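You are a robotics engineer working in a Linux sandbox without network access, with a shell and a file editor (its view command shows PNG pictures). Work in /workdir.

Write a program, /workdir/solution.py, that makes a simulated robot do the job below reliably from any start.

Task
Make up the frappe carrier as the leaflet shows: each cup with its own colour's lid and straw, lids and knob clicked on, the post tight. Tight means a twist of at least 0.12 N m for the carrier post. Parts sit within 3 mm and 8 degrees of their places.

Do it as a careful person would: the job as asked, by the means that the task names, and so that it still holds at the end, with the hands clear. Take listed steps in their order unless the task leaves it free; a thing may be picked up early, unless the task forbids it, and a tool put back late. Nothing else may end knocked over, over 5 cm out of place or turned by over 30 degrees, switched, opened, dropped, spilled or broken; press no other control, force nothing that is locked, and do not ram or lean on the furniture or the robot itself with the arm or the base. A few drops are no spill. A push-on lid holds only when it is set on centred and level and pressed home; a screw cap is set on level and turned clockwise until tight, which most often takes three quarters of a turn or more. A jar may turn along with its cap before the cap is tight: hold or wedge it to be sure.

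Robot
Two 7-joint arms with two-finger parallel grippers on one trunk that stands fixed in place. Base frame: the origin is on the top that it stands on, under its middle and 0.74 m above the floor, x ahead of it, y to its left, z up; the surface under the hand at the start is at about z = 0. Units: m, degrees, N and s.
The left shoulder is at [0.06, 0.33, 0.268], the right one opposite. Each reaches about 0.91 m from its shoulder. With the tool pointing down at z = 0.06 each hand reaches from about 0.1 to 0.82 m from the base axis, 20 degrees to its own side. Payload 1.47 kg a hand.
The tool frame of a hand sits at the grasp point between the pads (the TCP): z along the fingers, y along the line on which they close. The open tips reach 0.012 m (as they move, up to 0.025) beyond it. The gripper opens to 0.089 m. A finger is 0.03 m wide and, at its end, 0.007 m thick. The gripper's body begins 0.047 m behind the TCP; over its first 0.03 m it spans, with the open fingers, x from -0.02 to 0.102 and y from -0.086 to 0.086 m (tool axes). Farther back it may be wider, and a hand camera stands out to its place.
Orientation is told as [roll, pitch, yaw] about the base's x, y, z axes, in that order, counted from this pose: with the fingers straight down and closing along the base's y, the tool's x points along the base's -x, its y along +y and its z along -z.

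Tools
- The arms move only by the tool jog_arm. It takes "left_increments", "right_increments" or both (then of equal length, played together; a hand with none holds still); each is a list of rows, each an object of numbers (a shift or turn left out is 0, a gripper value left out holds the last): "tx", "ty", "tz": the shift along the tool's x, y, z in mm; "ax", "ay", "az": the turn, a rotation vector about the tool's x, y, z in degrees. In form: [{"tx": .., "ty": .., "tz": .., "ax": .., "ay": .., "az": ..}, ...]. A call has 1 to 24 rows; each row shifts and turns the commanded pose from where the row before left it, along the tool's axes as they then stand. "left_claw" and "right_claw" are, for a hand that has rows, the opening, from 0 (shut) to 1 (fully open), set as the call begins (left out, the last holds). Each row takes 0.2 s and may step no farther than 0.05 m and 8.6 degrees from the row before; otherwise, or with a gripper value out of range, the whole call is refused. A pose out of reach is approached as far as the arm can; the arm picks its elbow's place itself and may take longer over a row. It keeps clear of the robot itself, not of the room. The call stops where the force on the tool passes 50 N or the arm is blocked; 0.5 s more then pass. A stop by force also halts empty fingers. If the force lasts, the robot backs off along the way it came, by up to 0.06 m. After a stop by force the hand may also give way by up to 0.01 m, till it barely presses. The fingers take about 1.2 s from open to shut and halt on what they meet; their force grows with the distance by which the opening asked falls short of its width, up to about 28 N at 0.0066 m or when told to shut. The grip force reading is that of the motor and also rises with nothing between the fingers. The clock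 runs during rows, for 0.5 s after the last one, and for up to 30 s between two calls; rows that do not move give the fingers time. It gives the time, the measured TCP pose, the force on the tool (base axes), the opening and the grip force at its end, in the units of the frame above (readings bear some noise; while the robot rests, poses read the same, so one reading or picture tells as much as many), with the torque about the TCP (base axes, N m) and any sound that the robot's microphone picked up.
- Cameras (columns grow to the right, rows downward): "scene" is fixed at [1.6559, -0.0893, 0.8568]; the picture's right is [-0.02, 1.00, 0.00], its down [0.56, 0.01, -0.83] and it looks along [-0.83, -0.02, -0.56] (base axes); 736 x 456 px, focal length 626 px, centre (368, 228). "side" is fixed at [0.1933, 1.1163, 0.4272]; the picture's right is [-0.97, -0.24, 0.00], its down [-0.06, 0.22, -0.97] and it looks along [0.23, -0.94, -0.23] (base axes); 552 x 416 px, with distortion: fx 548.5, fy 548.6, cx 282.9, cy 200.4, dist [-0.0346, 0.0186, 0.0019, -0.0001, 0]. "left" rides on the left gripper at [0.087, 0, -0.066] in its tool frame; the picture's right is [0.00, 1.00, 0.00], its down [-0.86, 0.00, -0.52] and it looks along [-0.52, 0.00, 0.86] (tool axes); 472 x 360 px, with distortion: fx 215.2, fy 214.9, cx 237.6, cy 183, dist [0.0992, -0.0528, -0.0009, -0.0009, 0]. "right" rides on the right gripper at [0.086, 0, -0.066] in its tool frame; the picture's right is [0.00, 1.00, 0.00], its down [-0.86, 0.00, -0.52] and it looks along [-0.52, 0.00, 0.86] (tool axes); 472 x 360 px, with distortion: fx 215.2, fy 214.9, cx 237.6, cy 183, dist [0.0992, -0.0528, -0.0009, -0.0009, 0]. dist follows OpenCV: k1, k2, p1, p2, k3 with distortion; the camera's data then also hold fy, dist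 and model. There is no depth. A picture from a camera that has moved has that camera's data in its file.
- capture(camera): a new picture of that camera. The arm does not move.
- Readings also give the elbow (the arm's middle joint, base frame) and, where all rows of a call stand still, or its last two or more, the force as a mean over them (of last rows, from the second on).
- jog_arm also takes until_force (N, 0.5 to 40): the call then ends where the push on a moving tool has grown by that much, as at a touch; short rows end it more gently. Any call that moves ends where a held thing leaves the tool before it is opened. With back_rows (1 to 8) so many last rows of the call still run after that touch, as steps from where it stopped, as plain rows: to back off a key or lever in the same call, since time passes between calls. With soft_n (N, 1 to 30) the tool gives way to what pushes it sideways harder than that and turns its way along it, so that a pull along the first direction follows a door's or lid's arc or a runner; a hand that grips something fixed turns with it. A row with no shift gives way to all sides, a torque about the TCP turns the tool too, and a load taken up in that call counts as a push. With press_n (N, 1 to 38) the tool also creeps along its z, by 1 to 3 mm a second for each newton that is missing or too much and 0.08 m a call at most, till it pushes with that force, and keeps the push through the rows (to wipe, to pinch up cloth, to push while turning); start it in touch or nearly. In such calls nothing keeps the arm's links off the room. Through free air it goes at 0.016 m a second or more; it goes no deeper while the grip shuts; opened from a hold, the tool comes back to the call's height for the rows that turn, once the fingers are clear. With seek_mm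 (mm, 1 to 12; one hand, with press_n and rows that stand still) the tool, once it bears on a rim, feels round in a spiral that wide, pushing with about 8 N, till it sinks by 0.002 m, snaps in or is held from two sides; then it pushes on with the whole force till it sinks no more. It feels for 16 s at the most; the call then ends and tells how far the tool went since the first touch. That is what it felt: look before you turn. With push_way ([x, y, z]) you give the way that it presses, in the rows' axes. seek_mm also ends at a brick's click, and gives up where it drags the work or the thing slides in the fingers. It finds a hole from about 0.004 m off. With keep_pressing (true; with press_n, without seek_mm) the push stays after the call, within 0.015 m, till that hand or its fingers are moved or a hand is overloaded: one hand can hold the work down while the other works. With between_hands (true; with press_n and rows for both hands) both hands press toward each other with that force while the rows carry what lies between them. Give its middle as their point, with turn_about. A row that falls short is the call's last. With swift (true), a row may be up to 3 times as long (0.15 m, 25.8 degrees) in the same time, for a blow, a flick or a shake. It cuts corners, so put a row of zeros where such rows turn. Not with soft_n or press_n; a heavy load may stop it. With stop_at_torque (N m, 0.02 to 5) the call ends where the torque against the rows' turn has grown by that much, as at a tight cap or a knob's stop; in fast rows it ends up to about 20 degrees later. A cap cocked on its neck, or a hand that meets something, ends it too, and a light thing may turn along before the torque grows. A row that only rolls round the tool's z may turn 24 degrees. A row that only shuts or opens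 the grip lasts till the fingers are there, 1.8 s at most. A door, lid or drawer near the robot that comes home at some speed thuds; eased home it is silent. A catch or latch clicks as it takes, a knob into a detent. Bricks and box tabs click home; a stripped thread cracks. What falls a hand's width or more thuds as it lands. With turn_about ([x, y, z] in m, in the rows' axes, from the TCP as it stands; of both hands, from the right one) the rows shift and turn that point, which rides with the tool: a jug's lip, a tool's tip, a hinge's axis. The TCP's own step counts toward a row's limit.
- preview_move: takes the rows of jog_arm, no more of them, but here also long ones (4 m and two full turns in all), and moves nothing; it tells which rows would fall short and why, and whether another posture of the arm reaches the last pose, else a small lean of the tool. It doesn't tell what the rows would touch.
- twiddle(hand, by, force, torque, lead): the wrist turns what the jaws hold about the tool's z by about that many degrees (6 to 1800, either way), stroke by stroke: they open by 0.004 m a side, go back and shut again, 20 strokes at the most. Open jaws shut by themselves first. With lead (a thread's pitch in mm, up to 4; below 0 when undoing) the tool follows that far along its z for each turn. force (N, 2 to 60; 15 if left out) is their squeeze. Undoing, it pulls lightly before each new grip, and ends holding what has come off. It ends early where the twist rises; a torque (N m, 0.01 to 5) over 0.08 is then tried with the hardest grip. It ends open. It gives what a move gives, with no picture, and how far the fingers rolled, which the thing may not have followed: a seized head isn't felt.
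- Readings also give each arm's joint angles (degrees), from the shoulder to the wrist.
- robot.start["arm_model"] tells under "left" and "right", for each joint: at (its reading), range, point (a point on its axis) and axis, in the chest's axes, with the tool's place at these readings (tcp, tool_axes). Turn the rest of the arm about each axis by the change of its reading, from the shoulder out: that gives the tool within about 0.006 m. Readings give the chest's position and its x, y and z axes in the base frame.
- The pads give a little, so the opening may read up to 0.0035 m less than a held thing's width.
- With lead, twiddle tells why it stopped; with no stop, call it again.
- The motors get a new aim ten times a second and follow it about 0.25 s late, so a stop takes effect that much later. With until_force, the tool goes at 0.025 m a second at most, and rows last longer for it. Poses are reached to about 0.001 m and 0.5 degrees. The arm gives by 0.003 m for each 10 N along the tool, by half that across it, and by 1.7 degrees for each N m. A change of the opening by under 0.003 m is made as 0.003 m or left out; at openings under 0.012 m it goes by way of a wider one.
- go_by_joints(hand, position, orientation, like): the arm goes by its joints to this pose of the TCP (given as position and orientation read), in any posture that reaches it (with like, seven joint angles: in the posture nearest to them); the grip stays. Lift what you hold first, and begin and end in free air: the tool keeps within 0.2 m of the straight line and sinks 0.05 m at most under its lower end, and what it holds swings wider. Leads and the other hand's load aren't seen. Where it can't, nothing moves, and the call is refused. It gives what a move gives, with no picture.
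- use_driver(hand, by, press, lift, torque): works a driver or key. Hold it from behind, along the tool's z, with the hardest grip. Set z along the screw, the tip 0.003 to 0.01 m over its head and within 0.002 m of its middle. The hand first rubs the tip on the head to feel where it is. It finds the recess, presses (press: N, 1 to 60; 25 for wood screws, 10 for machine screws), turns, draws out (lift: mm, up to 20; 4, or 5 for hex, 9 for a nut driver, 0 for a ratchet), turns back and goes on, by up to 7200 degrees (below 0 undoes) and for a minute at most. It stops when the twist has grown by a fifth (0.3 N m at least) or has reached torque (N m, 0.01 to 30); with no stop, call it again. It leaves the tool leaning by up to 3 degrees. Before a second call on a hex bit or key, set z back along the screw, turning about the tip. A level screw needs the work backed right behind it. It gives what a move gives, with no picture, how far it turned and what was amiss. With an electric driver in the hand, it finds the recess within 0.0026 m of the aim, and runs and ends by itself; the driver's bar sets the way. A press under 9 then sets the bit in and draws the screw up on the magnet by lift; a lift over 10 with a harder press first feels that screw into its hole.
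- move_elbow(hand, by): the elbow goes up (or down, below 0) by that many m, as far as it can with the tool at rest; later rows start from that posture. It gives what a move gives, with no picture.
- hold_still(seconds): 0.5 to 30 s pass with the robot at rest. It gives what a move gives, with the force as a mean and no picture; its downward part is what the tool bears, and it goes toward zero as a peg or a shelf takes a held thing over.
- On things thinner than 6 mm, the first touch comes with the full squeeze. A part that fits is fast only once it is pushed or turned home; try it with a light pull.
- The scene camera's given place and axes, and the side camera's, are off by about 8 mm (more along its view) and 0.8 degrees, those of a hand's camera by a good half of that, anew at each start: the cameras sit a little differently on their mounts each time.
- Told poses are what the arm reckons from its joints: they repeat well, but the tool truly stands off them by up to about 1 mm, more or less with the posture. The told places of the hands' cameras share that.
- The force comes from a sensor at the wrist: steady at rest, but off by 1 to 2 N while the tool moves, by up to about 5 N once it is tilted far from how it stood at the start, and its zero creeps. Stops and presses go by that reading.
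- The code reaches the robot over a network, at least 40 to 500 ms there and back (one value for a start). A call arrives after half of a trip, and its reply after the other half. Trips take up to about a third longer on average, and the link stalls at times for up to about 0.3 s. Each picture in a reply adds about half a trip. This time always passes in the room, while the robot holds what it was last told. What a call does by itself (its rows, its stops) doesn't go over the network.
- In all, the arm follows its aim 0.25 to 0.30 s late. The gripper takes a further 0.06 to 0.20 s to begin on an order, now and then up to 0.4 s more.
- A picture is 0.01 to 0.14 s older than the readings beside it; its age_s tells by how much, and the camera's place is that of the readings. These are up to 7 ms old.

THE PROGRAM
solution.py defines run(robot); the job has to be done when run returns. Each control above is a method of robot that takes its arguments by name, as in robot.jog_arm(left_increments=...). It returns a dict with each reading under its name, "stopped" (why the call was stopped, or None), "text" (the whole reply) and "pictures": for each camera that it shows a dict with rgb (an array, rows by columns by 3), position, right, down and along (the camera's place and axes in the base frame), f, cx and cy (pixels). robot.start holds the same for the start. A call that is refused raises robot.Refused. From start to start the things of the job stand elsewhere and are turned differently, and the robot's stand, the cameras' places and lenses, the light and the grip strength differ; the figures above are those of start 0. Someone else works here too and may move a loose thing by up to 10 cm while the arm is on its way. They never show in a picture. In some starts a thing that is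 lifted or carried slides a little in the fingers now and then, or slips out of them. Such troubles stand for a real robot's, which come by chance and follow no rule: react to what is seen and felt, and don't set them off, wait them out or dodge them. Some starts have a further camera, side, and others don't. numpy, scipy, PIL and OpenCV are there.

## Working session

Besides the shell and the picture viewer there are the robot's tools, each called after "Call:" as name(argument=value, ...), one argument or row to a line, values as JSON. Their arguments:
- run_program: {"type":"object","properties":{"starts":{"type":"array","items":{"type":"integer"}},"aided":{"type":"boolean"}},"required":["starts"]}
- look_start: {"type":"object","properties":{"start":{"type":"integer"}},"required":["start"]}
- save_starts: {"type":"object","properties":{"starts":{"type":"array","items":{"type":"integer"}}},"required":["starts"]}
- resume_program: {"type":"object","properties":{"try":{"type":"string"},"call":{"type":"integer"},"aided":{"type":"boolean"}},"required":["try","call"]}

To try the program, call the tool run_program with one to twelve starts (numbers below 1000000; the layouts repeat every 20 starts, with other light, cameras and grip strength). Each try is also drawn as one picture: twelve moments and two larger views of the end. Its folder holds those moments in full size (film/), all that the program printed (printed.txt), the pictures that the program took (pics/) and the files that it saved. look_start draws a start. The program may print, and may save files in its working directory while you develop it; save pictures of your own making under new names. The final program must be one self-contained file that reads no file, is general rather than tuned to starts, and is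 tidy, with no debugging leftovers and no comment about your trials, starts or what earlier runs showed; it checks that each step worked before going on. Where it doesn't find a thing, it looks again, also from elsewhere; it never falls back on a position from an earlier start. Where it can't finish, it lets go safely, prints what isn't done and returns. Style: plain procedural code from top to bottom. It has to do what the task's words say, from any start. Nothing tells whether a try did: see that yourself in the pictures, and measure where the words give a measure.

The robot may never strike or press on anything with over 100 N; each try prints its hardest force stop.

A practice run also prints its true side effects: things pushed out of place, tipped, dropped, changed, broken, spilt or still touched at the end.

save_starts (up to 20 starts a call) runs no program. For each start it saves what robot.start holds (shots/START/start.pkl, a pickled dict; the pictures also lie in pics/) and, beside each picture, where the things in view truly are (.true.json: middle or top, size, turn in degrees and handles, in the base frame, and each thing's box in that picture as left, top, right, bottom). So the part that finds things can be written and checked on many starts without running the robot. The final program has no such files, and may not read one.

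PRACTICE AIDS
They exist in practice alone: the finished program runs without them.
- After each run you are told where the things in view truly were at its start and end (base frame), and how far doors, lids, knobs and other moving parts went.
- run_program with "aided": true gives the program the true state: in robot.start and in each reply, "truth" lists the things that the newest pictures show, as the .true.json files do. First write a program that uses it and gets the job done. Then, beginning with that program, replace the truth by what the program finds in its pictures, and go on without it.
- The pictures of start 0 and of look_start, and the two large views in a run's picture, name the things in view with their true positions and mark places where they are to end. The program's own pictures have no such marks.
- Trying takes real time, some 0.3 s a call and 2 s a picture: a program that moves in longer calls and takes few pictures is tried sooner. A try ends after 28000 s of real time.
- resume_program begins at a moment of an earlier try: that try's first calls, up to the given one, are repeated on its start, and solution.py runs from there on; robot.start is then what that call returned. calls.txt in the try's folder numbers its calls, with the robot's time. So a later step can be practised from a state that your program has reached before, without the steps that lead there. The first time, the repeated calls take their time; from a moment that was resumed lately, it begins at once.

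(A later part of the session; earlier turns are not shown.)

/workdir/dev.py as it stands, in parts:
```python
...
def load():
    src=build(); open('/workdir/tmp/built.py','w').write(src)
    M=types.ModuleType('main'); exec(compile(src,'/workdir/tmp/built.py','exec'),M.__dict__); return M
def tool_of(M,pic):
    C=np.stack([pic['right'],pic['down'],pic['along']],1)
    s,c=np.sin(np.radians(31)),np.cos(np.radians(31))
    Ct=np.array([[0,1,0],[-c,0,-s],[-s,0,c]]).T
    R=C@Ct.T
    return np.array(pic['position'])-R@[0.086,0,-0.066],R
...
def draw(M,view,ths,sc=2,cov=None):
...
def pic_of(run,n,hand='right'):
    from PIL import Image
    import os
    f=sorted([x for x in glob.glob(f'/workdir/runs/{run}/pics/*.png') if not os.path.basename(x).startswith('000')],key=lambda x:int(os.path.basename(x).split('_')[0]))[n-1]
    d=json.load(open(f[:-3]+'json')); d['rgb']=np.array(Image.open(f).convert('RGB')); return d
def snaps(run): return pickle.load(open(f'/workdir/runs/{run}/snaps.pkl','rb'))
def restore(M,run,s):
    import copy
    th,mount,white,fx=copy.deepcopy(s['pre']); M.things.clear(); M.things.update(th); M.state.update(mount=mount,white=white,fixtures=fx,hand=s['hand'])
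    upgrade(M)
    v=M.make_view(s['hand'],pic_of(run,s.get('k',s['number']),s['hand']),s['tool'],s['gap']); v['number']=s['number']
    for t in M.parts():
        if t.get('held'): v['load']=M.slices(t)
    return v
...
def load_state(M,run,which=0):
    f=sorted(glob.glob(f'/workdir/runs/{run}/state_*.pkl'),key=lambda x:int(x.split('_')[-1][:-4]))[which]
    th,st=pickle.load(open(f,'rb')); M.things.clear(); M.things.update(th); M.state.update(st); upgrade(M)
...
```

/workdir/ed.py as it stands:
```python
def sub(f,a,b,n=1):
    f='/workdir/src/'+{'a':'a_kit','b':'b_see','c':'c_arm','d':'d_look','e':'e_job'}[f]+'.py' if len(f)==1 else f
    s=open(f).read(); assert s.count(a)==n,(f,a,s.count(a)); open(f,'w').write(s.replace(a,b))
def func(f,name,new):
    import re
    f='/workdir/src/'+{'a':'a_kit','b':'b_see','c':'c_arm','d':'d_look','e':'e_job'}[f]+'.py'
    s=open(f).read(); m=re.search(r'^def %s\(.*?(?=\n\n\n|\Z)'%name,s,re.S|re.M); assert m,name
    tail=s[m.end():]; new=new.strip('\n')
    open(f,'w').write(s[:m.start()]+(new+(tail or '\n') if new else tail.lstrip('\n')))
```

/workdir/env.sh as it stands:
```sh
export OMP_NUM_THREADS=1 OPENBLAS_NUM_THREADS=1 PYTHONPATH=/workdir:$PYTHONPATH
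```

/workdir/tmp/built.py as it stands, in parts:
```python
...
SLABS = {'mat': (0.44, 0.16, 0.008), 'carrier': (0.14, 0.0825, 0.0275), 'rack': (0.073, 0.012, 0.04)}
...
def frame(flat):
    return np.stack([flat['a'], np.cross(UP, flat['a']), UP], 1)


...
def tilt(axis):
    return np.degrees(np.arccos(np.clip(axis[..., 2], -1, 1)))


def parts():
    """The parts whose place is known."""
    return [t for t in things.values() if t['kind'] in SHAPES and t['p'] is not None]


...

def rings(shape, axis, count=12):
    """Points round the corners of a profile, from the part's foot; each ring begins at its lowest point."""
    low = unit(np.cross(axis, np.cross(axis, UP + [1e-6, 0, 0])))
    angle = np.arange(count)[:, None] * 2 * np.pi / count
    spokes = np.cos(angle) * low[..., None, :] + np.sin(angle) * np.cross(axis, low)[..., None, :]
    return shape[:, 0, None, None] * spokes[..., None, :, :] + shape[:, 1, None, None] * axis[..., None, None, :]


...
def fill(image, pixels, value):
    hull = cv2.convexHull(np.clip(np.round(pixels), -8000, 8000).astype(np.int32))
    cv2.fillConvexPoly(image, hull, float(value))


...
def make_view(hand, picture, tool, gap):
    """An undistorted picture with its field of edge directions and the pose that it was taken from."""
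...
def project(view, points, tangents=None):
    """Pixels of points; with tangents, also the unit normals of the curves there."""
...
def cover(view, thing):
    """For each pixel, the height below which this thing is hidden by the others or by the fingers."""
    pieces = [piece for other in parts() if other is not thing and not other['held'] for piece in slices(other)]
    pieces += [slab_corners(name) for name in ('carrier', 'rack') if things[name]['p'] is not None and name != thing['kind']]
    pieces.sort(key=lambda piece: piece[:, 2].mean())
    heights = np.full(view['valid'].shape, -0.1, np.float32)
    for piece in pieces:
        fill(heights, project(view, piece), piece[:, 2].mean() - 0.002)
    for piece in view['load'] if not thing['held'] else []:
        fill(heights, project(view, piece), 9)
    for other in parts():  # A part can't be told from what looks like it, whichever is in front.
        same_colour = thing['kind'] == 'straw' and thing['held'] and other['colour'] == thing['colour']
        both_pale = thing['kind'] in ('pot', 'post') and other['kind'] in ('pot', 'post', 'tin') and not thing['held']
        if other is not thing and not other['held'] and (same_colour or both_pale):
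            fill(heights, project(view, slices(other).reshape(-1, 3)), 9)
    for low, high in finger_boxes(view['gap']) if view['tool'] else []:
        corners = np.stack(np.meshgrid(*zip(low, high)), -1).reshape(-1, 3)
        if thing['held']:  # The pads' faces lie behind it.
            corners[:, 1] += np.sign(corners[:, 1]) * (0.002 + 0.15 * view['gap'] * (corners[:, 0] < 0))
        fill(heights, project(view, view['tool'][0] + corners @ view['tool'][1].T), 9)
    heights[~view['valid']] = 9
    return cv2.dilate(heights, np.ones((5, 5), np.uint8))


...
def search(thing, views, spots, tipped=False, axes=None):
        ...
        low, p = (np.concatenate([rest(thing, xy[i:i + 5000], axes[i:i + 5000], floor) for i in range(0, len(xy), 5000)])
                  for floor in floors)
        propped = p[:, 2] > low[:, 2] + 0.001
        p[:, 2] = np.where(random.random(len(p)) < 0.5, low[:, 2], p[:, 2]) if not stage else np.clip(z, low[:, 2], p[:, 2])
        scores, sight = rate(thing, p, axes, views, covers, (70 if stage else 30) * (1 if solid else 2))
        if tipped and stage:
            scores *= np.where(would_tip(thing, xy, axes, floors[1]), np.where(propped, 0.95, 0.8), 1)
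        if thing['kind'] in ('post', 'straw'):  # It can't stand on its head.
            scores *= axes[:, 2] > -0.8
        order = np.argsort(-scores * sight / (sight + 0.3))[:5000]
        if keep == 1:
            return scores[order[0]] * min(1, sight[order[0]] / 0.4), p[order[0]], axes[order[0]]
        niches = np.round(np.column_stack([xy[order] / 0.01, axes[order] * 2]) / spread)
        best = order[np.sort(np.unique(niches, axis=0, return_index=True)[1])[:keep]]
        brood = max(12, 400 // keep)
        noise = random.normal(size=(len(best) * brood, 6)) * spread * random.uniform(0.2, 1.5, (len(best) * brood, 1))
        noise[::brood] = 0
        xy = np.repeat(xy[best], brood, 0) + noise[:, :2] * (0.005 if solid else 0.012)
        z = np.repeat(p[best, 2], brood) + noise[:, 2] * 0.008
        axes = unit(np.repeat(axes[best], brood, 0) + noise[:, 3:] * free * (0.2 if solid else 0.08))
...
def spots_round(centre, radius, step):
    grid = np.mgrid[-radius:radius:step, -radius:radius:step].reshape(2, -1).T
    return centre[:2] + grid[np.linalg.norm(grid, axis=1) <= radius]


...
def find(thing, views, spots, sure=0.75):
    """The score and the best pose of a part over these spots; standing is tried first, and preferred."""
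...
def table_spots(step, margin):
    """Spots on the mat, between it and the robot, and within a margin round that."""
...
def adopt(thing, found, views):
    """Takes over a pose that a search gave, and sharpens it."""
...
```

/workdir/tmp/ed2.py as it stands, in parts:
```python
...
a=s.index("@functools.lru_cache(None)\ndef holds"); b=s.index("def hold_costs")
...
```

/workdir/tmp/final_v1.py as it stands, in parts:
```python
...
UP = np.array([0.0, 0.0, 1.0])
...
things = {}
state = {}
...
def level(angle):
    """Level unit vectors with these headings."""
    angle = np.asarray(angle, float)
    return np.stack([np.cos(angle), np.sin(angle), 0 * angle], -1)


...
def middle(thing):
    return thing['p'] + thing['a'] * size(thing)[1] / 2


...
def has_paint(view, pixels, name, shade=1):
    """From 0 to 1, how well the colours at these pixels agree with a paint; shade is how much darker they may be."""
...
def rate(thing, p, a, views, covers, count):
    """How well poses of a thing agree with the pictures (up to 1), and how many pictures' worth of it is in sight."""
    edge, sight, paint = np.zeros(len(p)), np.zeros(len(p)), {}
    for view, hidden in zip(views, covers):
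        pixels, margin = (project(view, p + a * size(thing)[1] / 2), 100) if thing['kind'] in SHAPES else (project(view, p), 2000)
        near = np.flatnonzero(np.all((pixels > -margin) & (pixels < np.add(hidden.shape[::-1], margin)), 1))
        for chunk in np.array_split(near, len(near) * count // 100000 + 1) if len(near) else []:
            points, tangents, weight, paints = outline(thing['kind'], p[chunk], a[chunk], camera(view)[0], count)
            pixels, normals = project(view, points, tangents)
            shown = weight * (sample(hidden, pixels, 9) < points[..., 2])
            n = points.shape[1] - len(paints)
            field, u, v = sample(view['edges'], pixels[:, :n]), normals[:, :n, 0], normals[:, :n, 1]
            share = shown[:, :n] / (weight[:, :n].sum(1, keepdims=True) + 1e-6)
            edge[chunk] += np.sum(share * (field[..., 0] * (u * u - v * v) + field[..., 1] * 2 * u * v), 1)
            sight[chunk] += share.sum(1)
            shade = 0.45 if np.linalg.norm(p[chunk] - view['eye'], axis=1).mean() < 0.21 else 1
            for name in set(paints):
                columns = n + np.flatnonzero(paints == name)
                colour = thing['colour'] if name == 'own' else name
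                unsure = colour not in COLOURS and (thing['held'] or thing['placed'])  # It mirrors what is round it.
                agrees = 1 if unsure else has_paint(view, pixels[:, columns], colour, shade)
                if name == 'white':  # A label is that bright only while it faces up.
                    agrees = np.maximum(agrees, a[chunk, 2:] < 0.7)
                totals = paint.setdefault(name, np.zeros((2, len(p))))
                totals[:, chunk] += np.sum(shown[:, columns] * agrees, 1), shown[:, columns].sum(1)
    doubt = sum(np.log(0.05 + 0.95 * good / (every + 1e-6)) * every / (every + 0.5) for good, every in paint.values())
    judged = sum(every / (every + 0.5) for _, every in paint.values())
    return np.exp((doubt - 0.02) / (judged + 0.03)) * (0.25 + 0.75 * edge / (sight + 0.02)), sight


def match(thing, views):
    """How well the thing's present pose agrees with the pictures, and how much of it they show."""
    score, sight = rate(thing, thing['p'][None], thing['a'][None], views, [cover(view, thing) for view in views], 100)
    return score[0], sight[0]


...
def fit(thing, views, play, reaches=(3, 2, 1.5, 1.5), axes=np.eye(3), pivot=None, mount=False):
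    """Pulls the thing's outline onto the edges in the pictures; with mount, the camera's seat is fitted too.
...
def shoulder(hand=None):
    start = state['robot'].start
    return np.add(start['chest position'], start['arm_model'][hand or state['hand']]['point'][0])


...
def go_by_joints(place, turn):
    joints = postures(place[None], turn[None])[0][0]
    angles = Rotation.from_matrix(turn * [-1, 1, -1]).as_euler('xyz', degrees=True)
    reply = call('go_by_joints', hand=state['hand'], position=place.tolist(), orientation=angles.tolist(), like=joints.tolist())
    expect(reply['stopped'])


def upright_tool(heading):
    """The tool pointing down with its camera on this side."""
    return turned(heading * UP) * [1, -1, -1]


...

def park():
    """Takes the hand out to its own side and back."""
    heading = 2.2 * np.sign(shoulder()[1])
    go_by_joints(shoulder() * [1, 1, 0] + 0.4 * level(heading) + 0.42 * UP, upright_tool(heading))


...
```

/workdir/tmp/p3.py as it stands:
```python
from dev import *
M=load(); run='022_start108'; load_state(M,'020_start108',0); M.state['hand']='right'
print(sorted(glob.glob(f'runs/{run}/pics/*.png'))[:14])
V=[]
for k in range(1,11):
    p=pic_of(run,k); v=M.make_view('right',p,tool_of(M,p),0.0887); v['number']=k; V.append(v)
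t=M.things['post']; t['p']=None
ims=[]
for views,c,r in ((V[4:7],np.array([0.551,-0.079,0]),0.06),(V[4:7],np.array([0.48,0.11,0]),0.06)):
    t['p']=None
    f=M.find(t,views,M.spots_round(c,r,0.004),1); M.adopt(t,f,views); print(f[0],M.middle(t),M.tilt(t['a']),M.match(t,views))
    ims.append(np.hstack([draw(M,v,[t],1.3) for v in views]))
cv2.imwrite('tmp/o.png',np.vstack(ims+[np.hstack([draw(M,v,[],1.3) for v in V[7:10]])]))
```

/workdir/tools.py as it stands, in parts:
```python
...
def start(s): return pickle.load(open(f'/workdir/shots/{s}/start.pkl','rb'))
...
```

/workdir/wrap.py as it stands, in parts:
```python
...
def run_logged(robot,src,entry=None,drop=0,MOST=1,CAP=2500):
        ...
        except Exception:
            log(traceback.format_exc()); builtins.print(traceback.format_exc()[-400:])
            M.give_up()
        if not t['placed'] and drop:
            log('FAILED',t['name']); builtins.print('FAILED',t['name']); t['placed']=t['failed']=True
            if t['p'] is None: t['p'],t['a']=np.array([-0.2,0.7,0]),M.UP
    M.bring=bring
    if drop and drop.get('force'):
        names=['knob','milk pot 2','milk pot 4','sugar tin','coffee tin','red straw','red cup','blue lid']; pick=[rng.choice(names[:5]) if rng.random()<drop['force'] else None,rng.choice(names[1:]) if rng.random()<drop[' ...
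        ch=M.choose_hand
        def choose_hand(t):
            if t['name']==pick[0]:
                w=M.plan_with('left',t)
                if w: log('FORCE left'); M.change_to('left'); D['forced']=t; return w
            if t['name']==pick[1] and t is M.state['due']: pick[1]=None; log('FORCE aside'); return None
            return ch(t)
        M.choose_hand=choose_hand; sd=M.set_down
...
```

View /workdir/tmp/o.png

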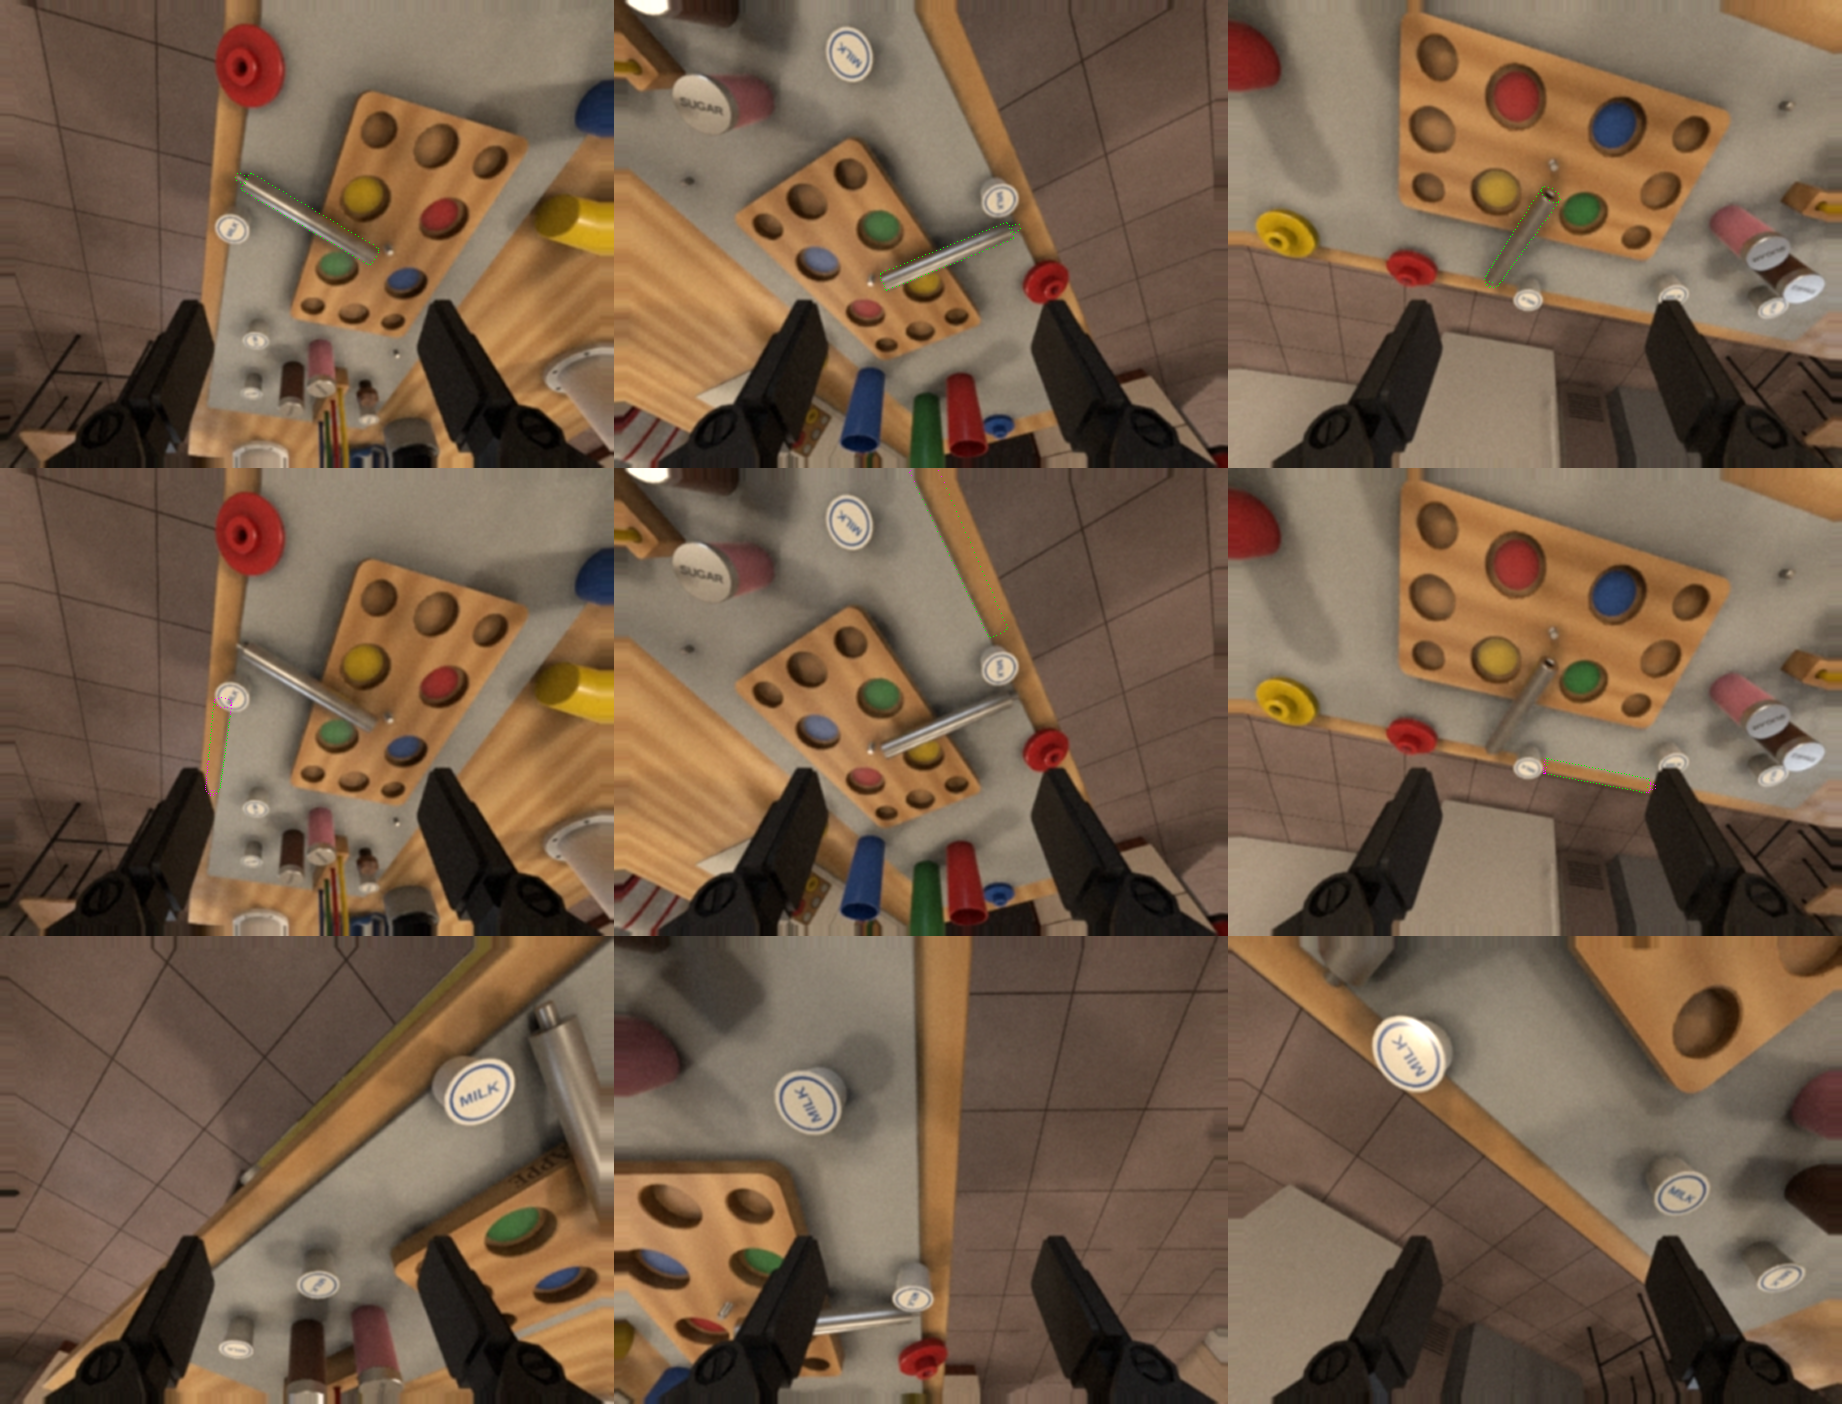

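```bash
cd /workdir; . ./env.sh; cat > tmp/x.py <<'E'
from ed import *
sub('b',"""                    agrees = np.maximum(agrees, a[chunk, 2:] < 0.7)
""","""                    agrees = np.maximum(agrees, a[chunk, 2:] < 0.7)
                if thing['colour'] == 'steel' and not unsure:  # While it lies, it mirrors the room and not the table.
                    agrees = np.where(a[chunk, 2:] < 0.5, has_paint(view, pixels[:, columns], 'grey', shade / 2), agrees)
""")
func('c','park','''def park():
    """Takes the hand out to its own side: the left one back over the floor, the right one over the leaflet."""
    heading = {'left': 2.2, 'right': -0.9}[state['hand']]
    go_by_joints(shoulder() * [1, 1, 0] + 0.4 * level(heading) + 0.42 * UP, upright_tool(heading))
''')
E
python3 tmp/x.py; python3 tmp/p3.py | tail -2; cat > tmp/p4.py <<'E'
from dev import *
import os
M=load(); O=types.ModuleType('o'); exec(open('tmp/final_v1.py').read(),O.__dict__)
for f in sorted(glob.glob('runs/01*/snaps.pkl')):
    run=f.split('/')[1]
    for s in snaps(run):
        if s['name']=='post' and s['what'] in('study','locate') and s['truth']:
            q=[x for x in s['truth'] if x['name']=='carrier post']
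            if q and q[0]['tilt']>45 and s['what']=='locate':
                out=[]
                for m in (O,M):
                    v=restore(m,run,s); t=m.things['post']; m.fit(t,[v],(0.003,0.003,3e-4,0.01,0.01,0.01),pivot=m.middle(t)); out.append(m.match(t,[v])[0])
                print(run,s['number'],q[0]['centre'],q[0]['tilt'],np.round(out,2))
E
python3 tmp/p4.py
```

```text
0.5053069057281956 [ 0.5509 -0.0788  0.0346] 103.08128546238662 (np.float64(0.4817092455895014), np.float64(3.000000238418579))
0.48525099857363846 [0.5264 0.1046 0.0077] 89.14383532830352 (np.float64(0.5015806411280158), np.float64(2.09404319524765))
012_start21 14 [0.662, -0.184, 0.018] 90 [0.07 0.07]
012_start21 17 [0.662, -0.184, 0.018] 90 [0.56 0.56]
012_start21 24 [0.662, -0.184, 0.018] 90 [0.6 0.6]
012_start21 25 [0.662, -0.184, 0.018] 90 [0.53 0.53]
012_start21 28 [0.625, -0.156, 0.018] 90 [0.05 0.05]
012_start21 29 [0.625, -0.156, 0.018] 90 [0.23 0.23]
012_start21 30 [0.625, -0.156, 0.018] 90 [0.1 0.1]
012_start21 33 [0.625, -0.156, 0.018] 90 [0.2 0.2]
012_start21 34 [0.625, -0.156, 0.018] 90 [0.16 0.16]
012_start21 35 [0.625, -0.156, 0.018] 90 [0.02 0.02]
012_start21 36 [0.625, -0.156, 0.018] 90 [0.23 0.23]
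012_start21 37 [0.625, -0.156, 0.018] 90 [0.14 0.14]
012_start21 46 [0.625, -0.156, 0.018] 90 [0.56 0.56]
012_start21 47 [0.625, -0.156, 0.018] 90 [0.6 0.6]
014_start12 29 [0.203, -0.329, 0.01] 90 [0.44 0.21]
014_start28 26 [0.191, -0.197, 0.01] 90 [0.76 0.58]
```

```bash
cd /workdir; . ./env.sh; cat > tmp/x.py <<'E'
from ed import *
sub('b',"""                if thing['colour'] == 'steel' and not unsure:  # While it lies, it mirrors the room and not the table.
                    agrees = np.where(a[chunk, 2:] < 0.5, has_paint(view, pixels[:, columns], 'grey', shade / 2), agrees)
""","")
sub('b',"""            scores *= axes[:, 2] > -0.8
""","""            scores *= axes[:, 2] > -0.8
        if thing['kind'] == 'post':  # The strip of bare table in front of the mat looks like it.
            scores *= beyond_mat(xy) < -0.003
""")
sub('a',"""def rings(shape""",'''def beyond_mat(xy):
    """How far points lie beyond the side of the mat that faces away from the robot."""
    mat = things['mat']
    across = frame(mat)[:2, 1]
    return (xy - mat['p'][:2]) @ across * np.sign(mat['p'][:2] @ across) - SLABS['mat'][1]


def rings(shape''')
E
python3 tmp/x.py; cat >> tmp/p3.py <<'E'
for seed in range(3):
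  for views in (V[1:4],V[4:7],V[7:10]):
    t['p']=None; sp=M.table_spots(0.004,0.1); sp=sp[np.linalg.norm(sp-[0.5,-0.07],axis=1)<0.2]
    f=M.find(t,views,sp,1); M.adopt(t,f,views); print('%.2f'%f[0],M.middle(t),M.tilt(t['a']).round(1),np.round(M.match(t,views),2))
E
python3 tmp/p3.py | tail -11
```

```text
['runs/022_start108/pics/087_right.png', 'runs/022_start108/pics/089_right.png', 'runs/022_start108/pics/091_right.png', 'runs/022_start108/pics/095_right.png', 'runs/022_start108/pics/099_right.png', 'runs/022_start108/pics/101_right.png', 'runs/022_start108/pics/105_right.png', 'runs/022_start108/pics/108_right.png', 'runs/022_start108/pics/111_right.png', 'runs/022_start108/pics/115_right.png', 'runs/022_start108/pics/124_left.png', 'runs/022_start108/pics/128_left.png', 'runs/022_start108/pics/132_left.png', 'runs/022_start108/pics/135_left.png']
0.5436813675782094 [ 0.5508 -0.0788  0.0345] 103.10003985076901 (np.float64(0.5479491497113853), np.float64(3.000000238418579))
0.47400093680570166 [0.4803 0.0807 0.0266] 92.62345965325224 (np.float64(0.47303476757947605), np.float64(2.213141083717346))Traceback (most recent call last):
  File "/workdir/tmp/p3.py", line 16, in <module>
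    t['p']=None; sp=M.table_spots(0.004,0.1); sp=sp[np.linalg.norm(sp-[0.5,-0.07],axis=1)<0.2]
                    ~~~~~~~~~~~~~^^^^^^^^^^^
  File "/workdir/tmp/built.py", line 1076, in table_spots
    spots = spots[(on_top(spots) > -margin) | (inside('mat', spots) > -0.13) & (on_top(spots) > -2 * margin)]
                   ~~~~~~^^^^^^^
  File "/workdir/tmp/built.py", line 838, in on_top
    corners = [shoulder('left'), shoulder('right'), *slab_corners('mat')] if things['mat']['p'] is not None else None
               ~~~~~~~~^^^^^^^^
  File "/workdir/tmp/built.py", line 657, in shoulder
    start = state['robot'].start
            ~~~~~^^^^^^^^^
KeyError: 'robot'
```

```bash
cd /workdir; . ./env.sh; cat >> dev.py <<'E'
def give_robot(M,s):
    class R: start=pickle.load(open(f'/workdir/shots/{s if s in (107,108) else s%20}/start.pkl','rb'))
    M.state.update(robot=R,reply=R.start); M.state.setdefault('hand','right'); M.state.setdefault('views',[]); return R
E
sed -i "s/M.state\['hand'\]='right'$/M.state['hand']='right'; give_robot(M,108)/" tmp/p3.py; python3 tmp/p3.py | tail -11; python3 - <<'E'
from dev import *
M=load(); load_state(M,'020_start108',0); print(M.things['mat'], M.beyond_mat(np.array([[0.4803,0.0807],[0.5098,0.0799]])))
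E
```

```text
0.5436813675782094 [ 0.5508 -0.0788  0.0345] 103.10003985076901 (np.float64(0.5479491497113853), np.float64(3.000000238418579))
0.47400093680570166 [0.4803 0.0807 0.0266] 92.62345965325224 (np.float64(0.47303476757947605), np.float64(2.213141083717346))
0.51 [ 0.5542 -0.0764  0.0334] 104.8 [0.51 2.67]
0.55 [0.5113 0.0502 0.0341] 85.3 [0.54 2.09]
0.58 [ 0.5449 -0.0886  0.0351] 78.5 [0.54 0.83]
0.55 [ 0.5504 -0.079   0.0344] 104.0 [0.55 2.69]
0.53 [ 0.5507 -0.0789  0.0345] 103.1 [0.55 3.  ]
0.56 [ 0.5669 -0.1001  0.0282] 92.4 [0.55 0.79]
0.56 [ 0.5505 -0.0788  0.0346] 103.9 [0.55 2.69]
0.55 [0.5101 0.0514 0.0362] 89.7 [0.53 2.03]
0.57 [ 0.4063 -0.1397  0.0488] 113.6 [0.62 0.81]
{'name': 'mat', 'kind': 'mat', 'colour': 'grey', 'p': array([ 0.4814, -0.1278, -0.    ]), 'a': array([-0.7078,  0.7064, -0.    ]), 'held': None, 'placed': False, 'score': np.float64(0.4475662298536081), 'moved': 0, 'studied': 0, 'faint': False, 'tries': 0} [-0.0132  0.0071]
```

```bash
cd /workdir; . ./env.sh; cat > tmp/x.py <<'E'
from ed import *
sub('b',"""        if thing['kind'] == 'post':  # The strip of bare table in front of the mat looks like it.
            scores *= beyond_mat(xy) < -0.003
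""","")
func('a','beyond_mat','''def front_strip():
    """The strip of bare table along the mat's far side, as short pieces."""
    mat = things['mat']
    away = np.sign(mat['p'] @ frame(mat)[:, 1])
    piece = np.array(list(itertools.product((0, 0.1), away * (SLABS['mat'][1] + np.array([0, 0.028])), (0.004, -0.025))))
    return [mat['p'] + (piece + [x, 0, 0]) @ frame(mat).T for x in np.arange(-0.6, 0.55, 0.1)]
''')
sub('b',"""    for other in parts():  # A part can't be told""","""    for piece in front_strip() if thing['kind'] == 'post' and not thing['held'] else []:  # It looks like a post that lies.
        fill(heights, project(view, piece), 9)
    for other in parts():  # A part can't be told""")
E
python3 tmp/x.py; sed -i "s/draw(M,v,\[t\],1.3)/draw(M,v,[t],1.3,t)/" tmp/p3.py; python3 tmp/p3.py | tail -11
```

```text
0.5509653426724965 [ 0.5592 -0.0735  0.0324] 102.91482609073942 (np.float64(0.5510908301240844), np.float64(2.1794872283935547))
0.34475345053911677 [0.5203 0.1543 0.0809] 7.68396281626435e-06 (np.float64(0.3330101272251775), np.float64(1.0820400416851044))
0.57 [ 0.5503 -0.079   0.0343] 104.2 [0.56 2.13]
0.58 [ 0.5512 -0.0785  0.0343] 103.1 [0.58 2.4 ]
0.61 [ 0.4155 -0.1307  0.0543] 112.7 [0.62 1.01]
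0.57 [ 0.5503 -0.079   0.0343] 104.3 [0.56 2.13]
0.56 [ 0.5504 -0.0782  0.033 ] 105.2 [0.56 2.47]
0.58 [ 0.5719 -0.0614  0.0276] 105.6 [0.55 0.81]
0.55 [ 0.5504 -0.079   0.0342] 104.3 [0.56 2.13]
0.54 [ 0.5587 -0.0614  0.0293] 100.3 [0.54 2.01]
0.59 [ 0.5756 -0.0622  0.0275] 106.5 [0.61 0.84]
```

View /workdir/tmp/o.png

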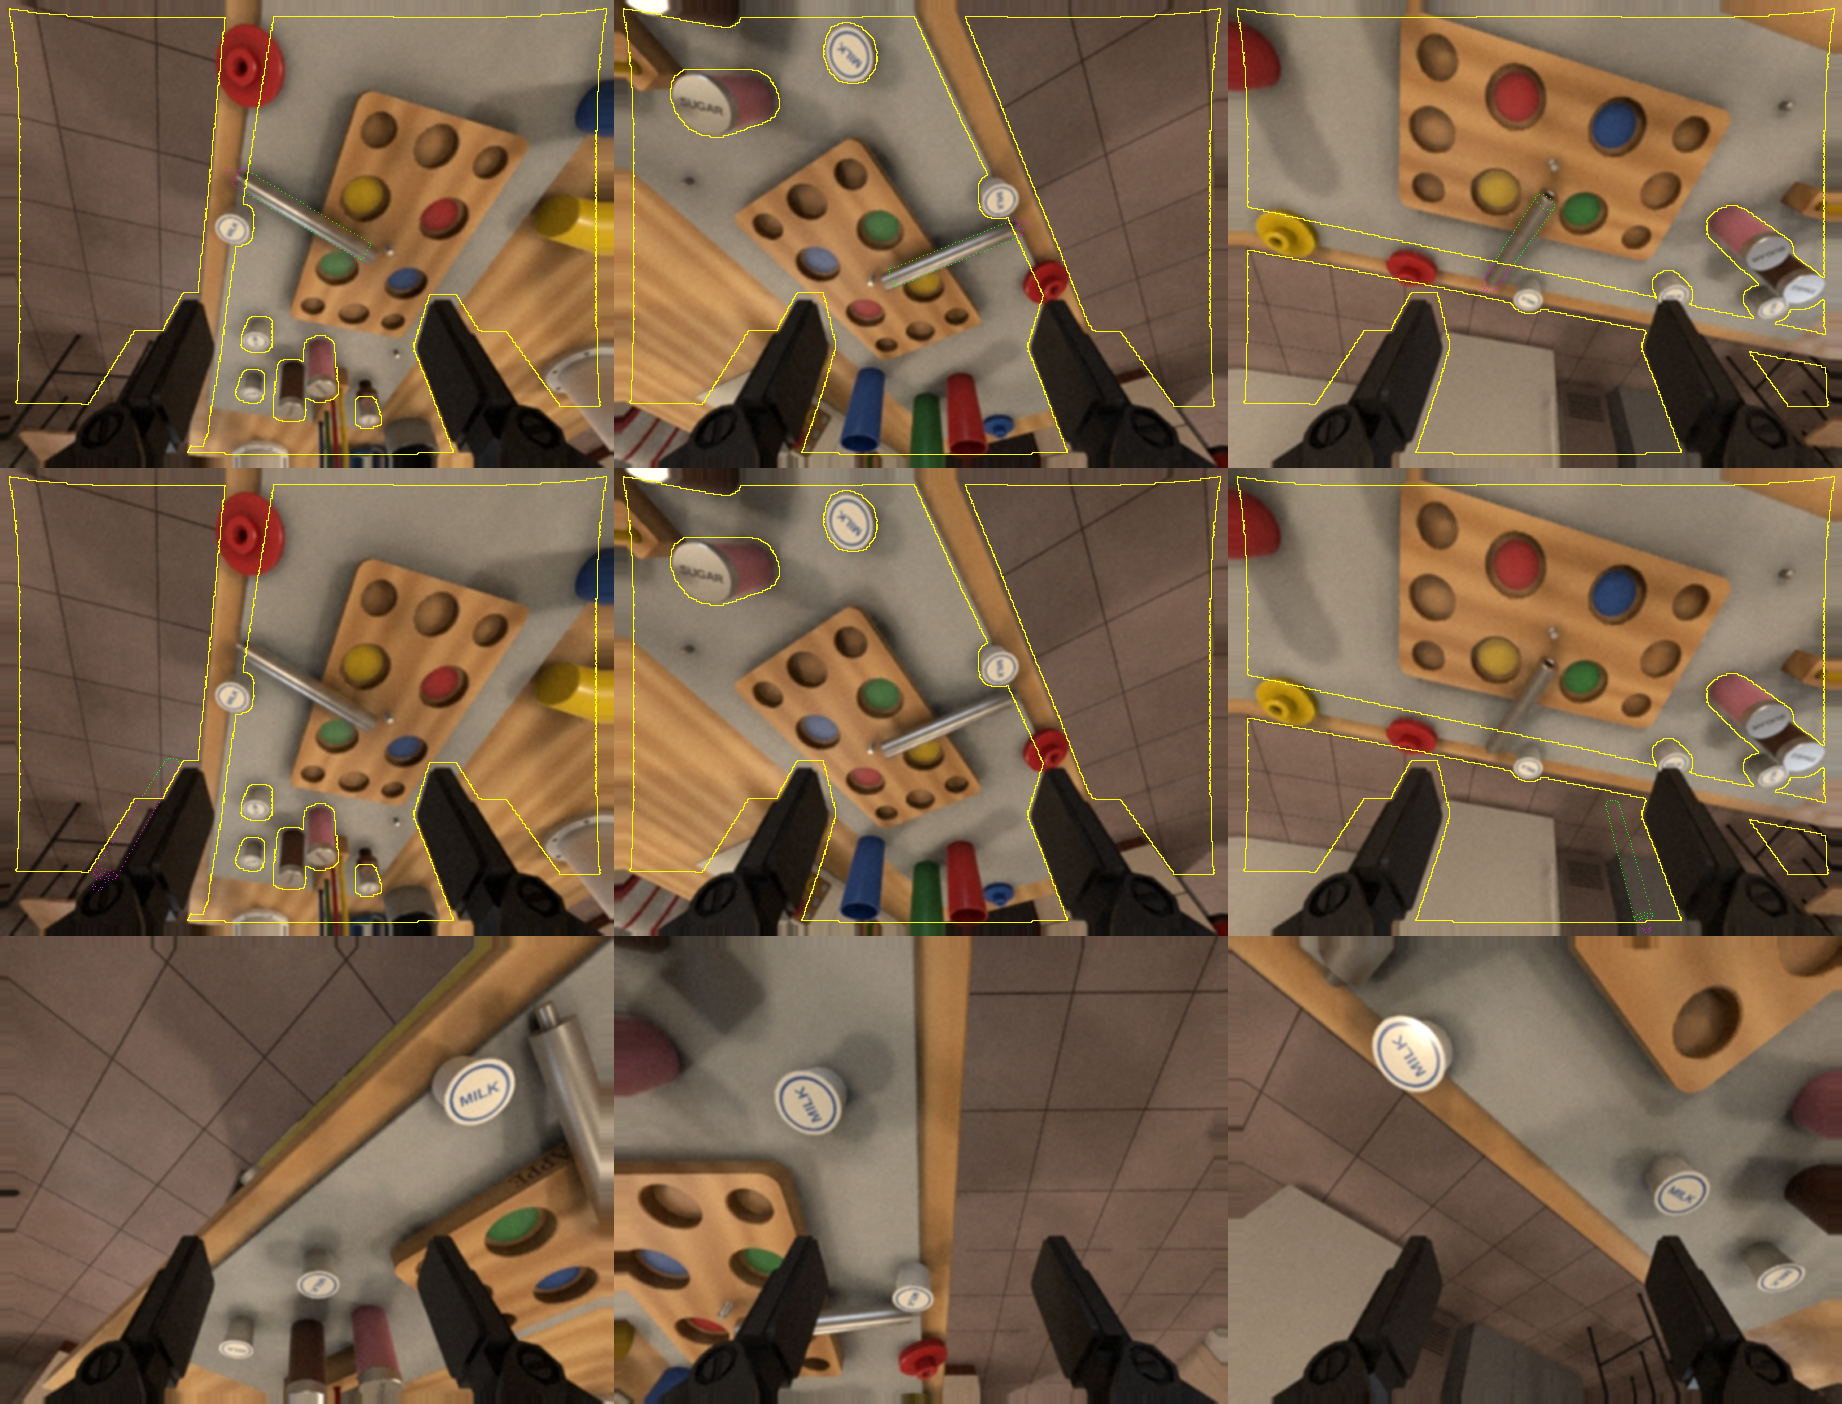

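```bash
cd /workdir; . ./env.sh; cat runs/018_start107/printed.txt | uniq -c | head; tail -3 runs/018_start107/calls.txt; ls runs/020_start107/state*; ls runs/018_start107/pics/*.png | wc -l; cat tmp/mast.py; cat > tmp/p5.py <<'E'
from dev import *
M=load(); run='018_start107'; load_state(M,'020_start107',-1); give_robot(M,107)
n=len(glob.glob(f'runs/{run}/pics/*.png'))-len(glob.glob(f'runs/{run}/pics/000*.png'))
V=[]
for k in range(n-2,n+1):
    p=pic_of(run,k); v=M.make_view('right',p,tool_of(M,p),0.0887); v['number']=k; V.append(v)
t=M.things['red straw']; t.update(p=None,placed=False)
f=M.find(t,V,M.spots_round(np.array([0.418,-0.345]),0.03,0.003),1); M.adopt(t,f,V); print(f[0],t['p'],t['a'],M.middle(t)); print(M.things['leaflet'])
cv2.imwrite('tmp/o.png',np.hstack([draw(M,v,[t,M.things['leaflet']],1.3) for v in V]))
pickle.dump((t['p'],t['a']),open('tmp/straw107.pkl','wb'))
E
python3 tmp/p5.py
```

```text
      1 milk pot 4: the milk pot 4 slipped out of the fingers
      1 The red cup did not go in; trying again.
      1 red straw: the red straw slipped out of the fingers
     27 red straw: there is no way to take the red straw
      1 Not done: red straw
1073 2802.0 s jog_arm
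1074 2805.9 s jog_arm
1075 2807.0 s move_elbow
runs/020_start107/state_114.pkl
runs/020_start107/state_132.pkl
runs/020_start107/state_208.pkl
runs/020_start107/state_226.pkl
runs/020_start107/state_245.pkl
runs/020_start107/state_264.pkl
runs/020_start107/state_292.pkl
runs/020_start107/state_31.pkl
runs/020_start107/state_310.pkl
runs/020_start107/state_338.pkl
runs/020_start107/state_362.pkl
runs/020_start107/state_391.pkl
runs/020_start107/state_429.pkl
runs/020_start107/state_451.pkl
runs/020_start107/state_472.pkl
runs/020_start107/state_492.pkl
runs/020_start107/state_513.pkl
runs/020_start107/state_53.pkl
runs/020_start107/state_534.pkl
runs/020_start107/state_78.pkl
runs/020_start107/state_96.pkl
300
import sys,glob
from dev import *
M=load()
class R: pass
r=R(); r.start=pickle.load(open(sorted(glob.glob('/workdir/shots/*/start.pkl'))[0],'rb'))
things,keep=pickle.load(open('/workdir/runs/015_start43/state_871.pkl','rb'))
M.things.update(things); M.state.update(keep); M.state.update(robot=r,reply=r.start,views=[],barred=[]); upgrade(M)
t=M.things['blue straw']; print(t['p'],t['a'])
for hand in('right','left'):
    M.state['hand']=hand; maps=M.obstacles(t)
    feet,axes,w,gaps,own,fit=M.holds('straw')
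    places,turns=M.tool_poses(t['p'],t['a'],feet,axes)
    ok=np.flatnonzero((turns[:,2,2]<0.04)&(np.abs(turns[:,2,1])<0.75)); c=np.zeros(5,int); rows=[]
    joints,easy,pts=M.postures(places[ok],turns[ok]); room=M.arm_headroom(maps,pts)
    for j,i in enumerate(ok):
        tips,body=M.hand_points(round(float(gaps[i//24]),3))
        ht=M.headroom(maps[2],M.carried(tips,places[i:i+1],turns[i:i+1]))[0]; hb=M.headroom(maps[4],M.carried(body,places[i:i+1],turns[i:i+1]))[0]
        c+=[1,ht>=-0.001,ht>=-0.001 and hb>=0.005,ht>=-0.001 and hb>=0.005 and easy[j],ht>=-0.001 and hb>=0.005 and easy[j] and room[j]>-0.02]
        if ht>=-0.001 and hb>=0.005: rows.append((round(float(M.tilt(-turns[i][:,2]))),places[i].round(3).tolist(),joints[j].round().astype(int).tolist(),easy[j],round(room[j],3)))
    print(hand,c); [print(x) for x in sorted(rows)[::max(1,len(rows)//12)]]
    print(M.plan(t) is not None)
0.7879980894691638 [ 0.4878 -0.3725  0.0045] [-0.9284  0.3715 -0.0079] [ 0.4182 -0.3447  0.0039]
{'name': 'leaflet', 'kind': 'leaflet', 'colour': 'grey', 'p': array([ 0.4856, -0.4134, -0.    ]), 'a': array([-0.8045,  0.5939,  0.    ]), 'held': None, 'placed': False, 'score': np.float64(0.5366962858198596), 'moved': 0, 'studied': 0, 'faint': False, 'tries': 0}
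```

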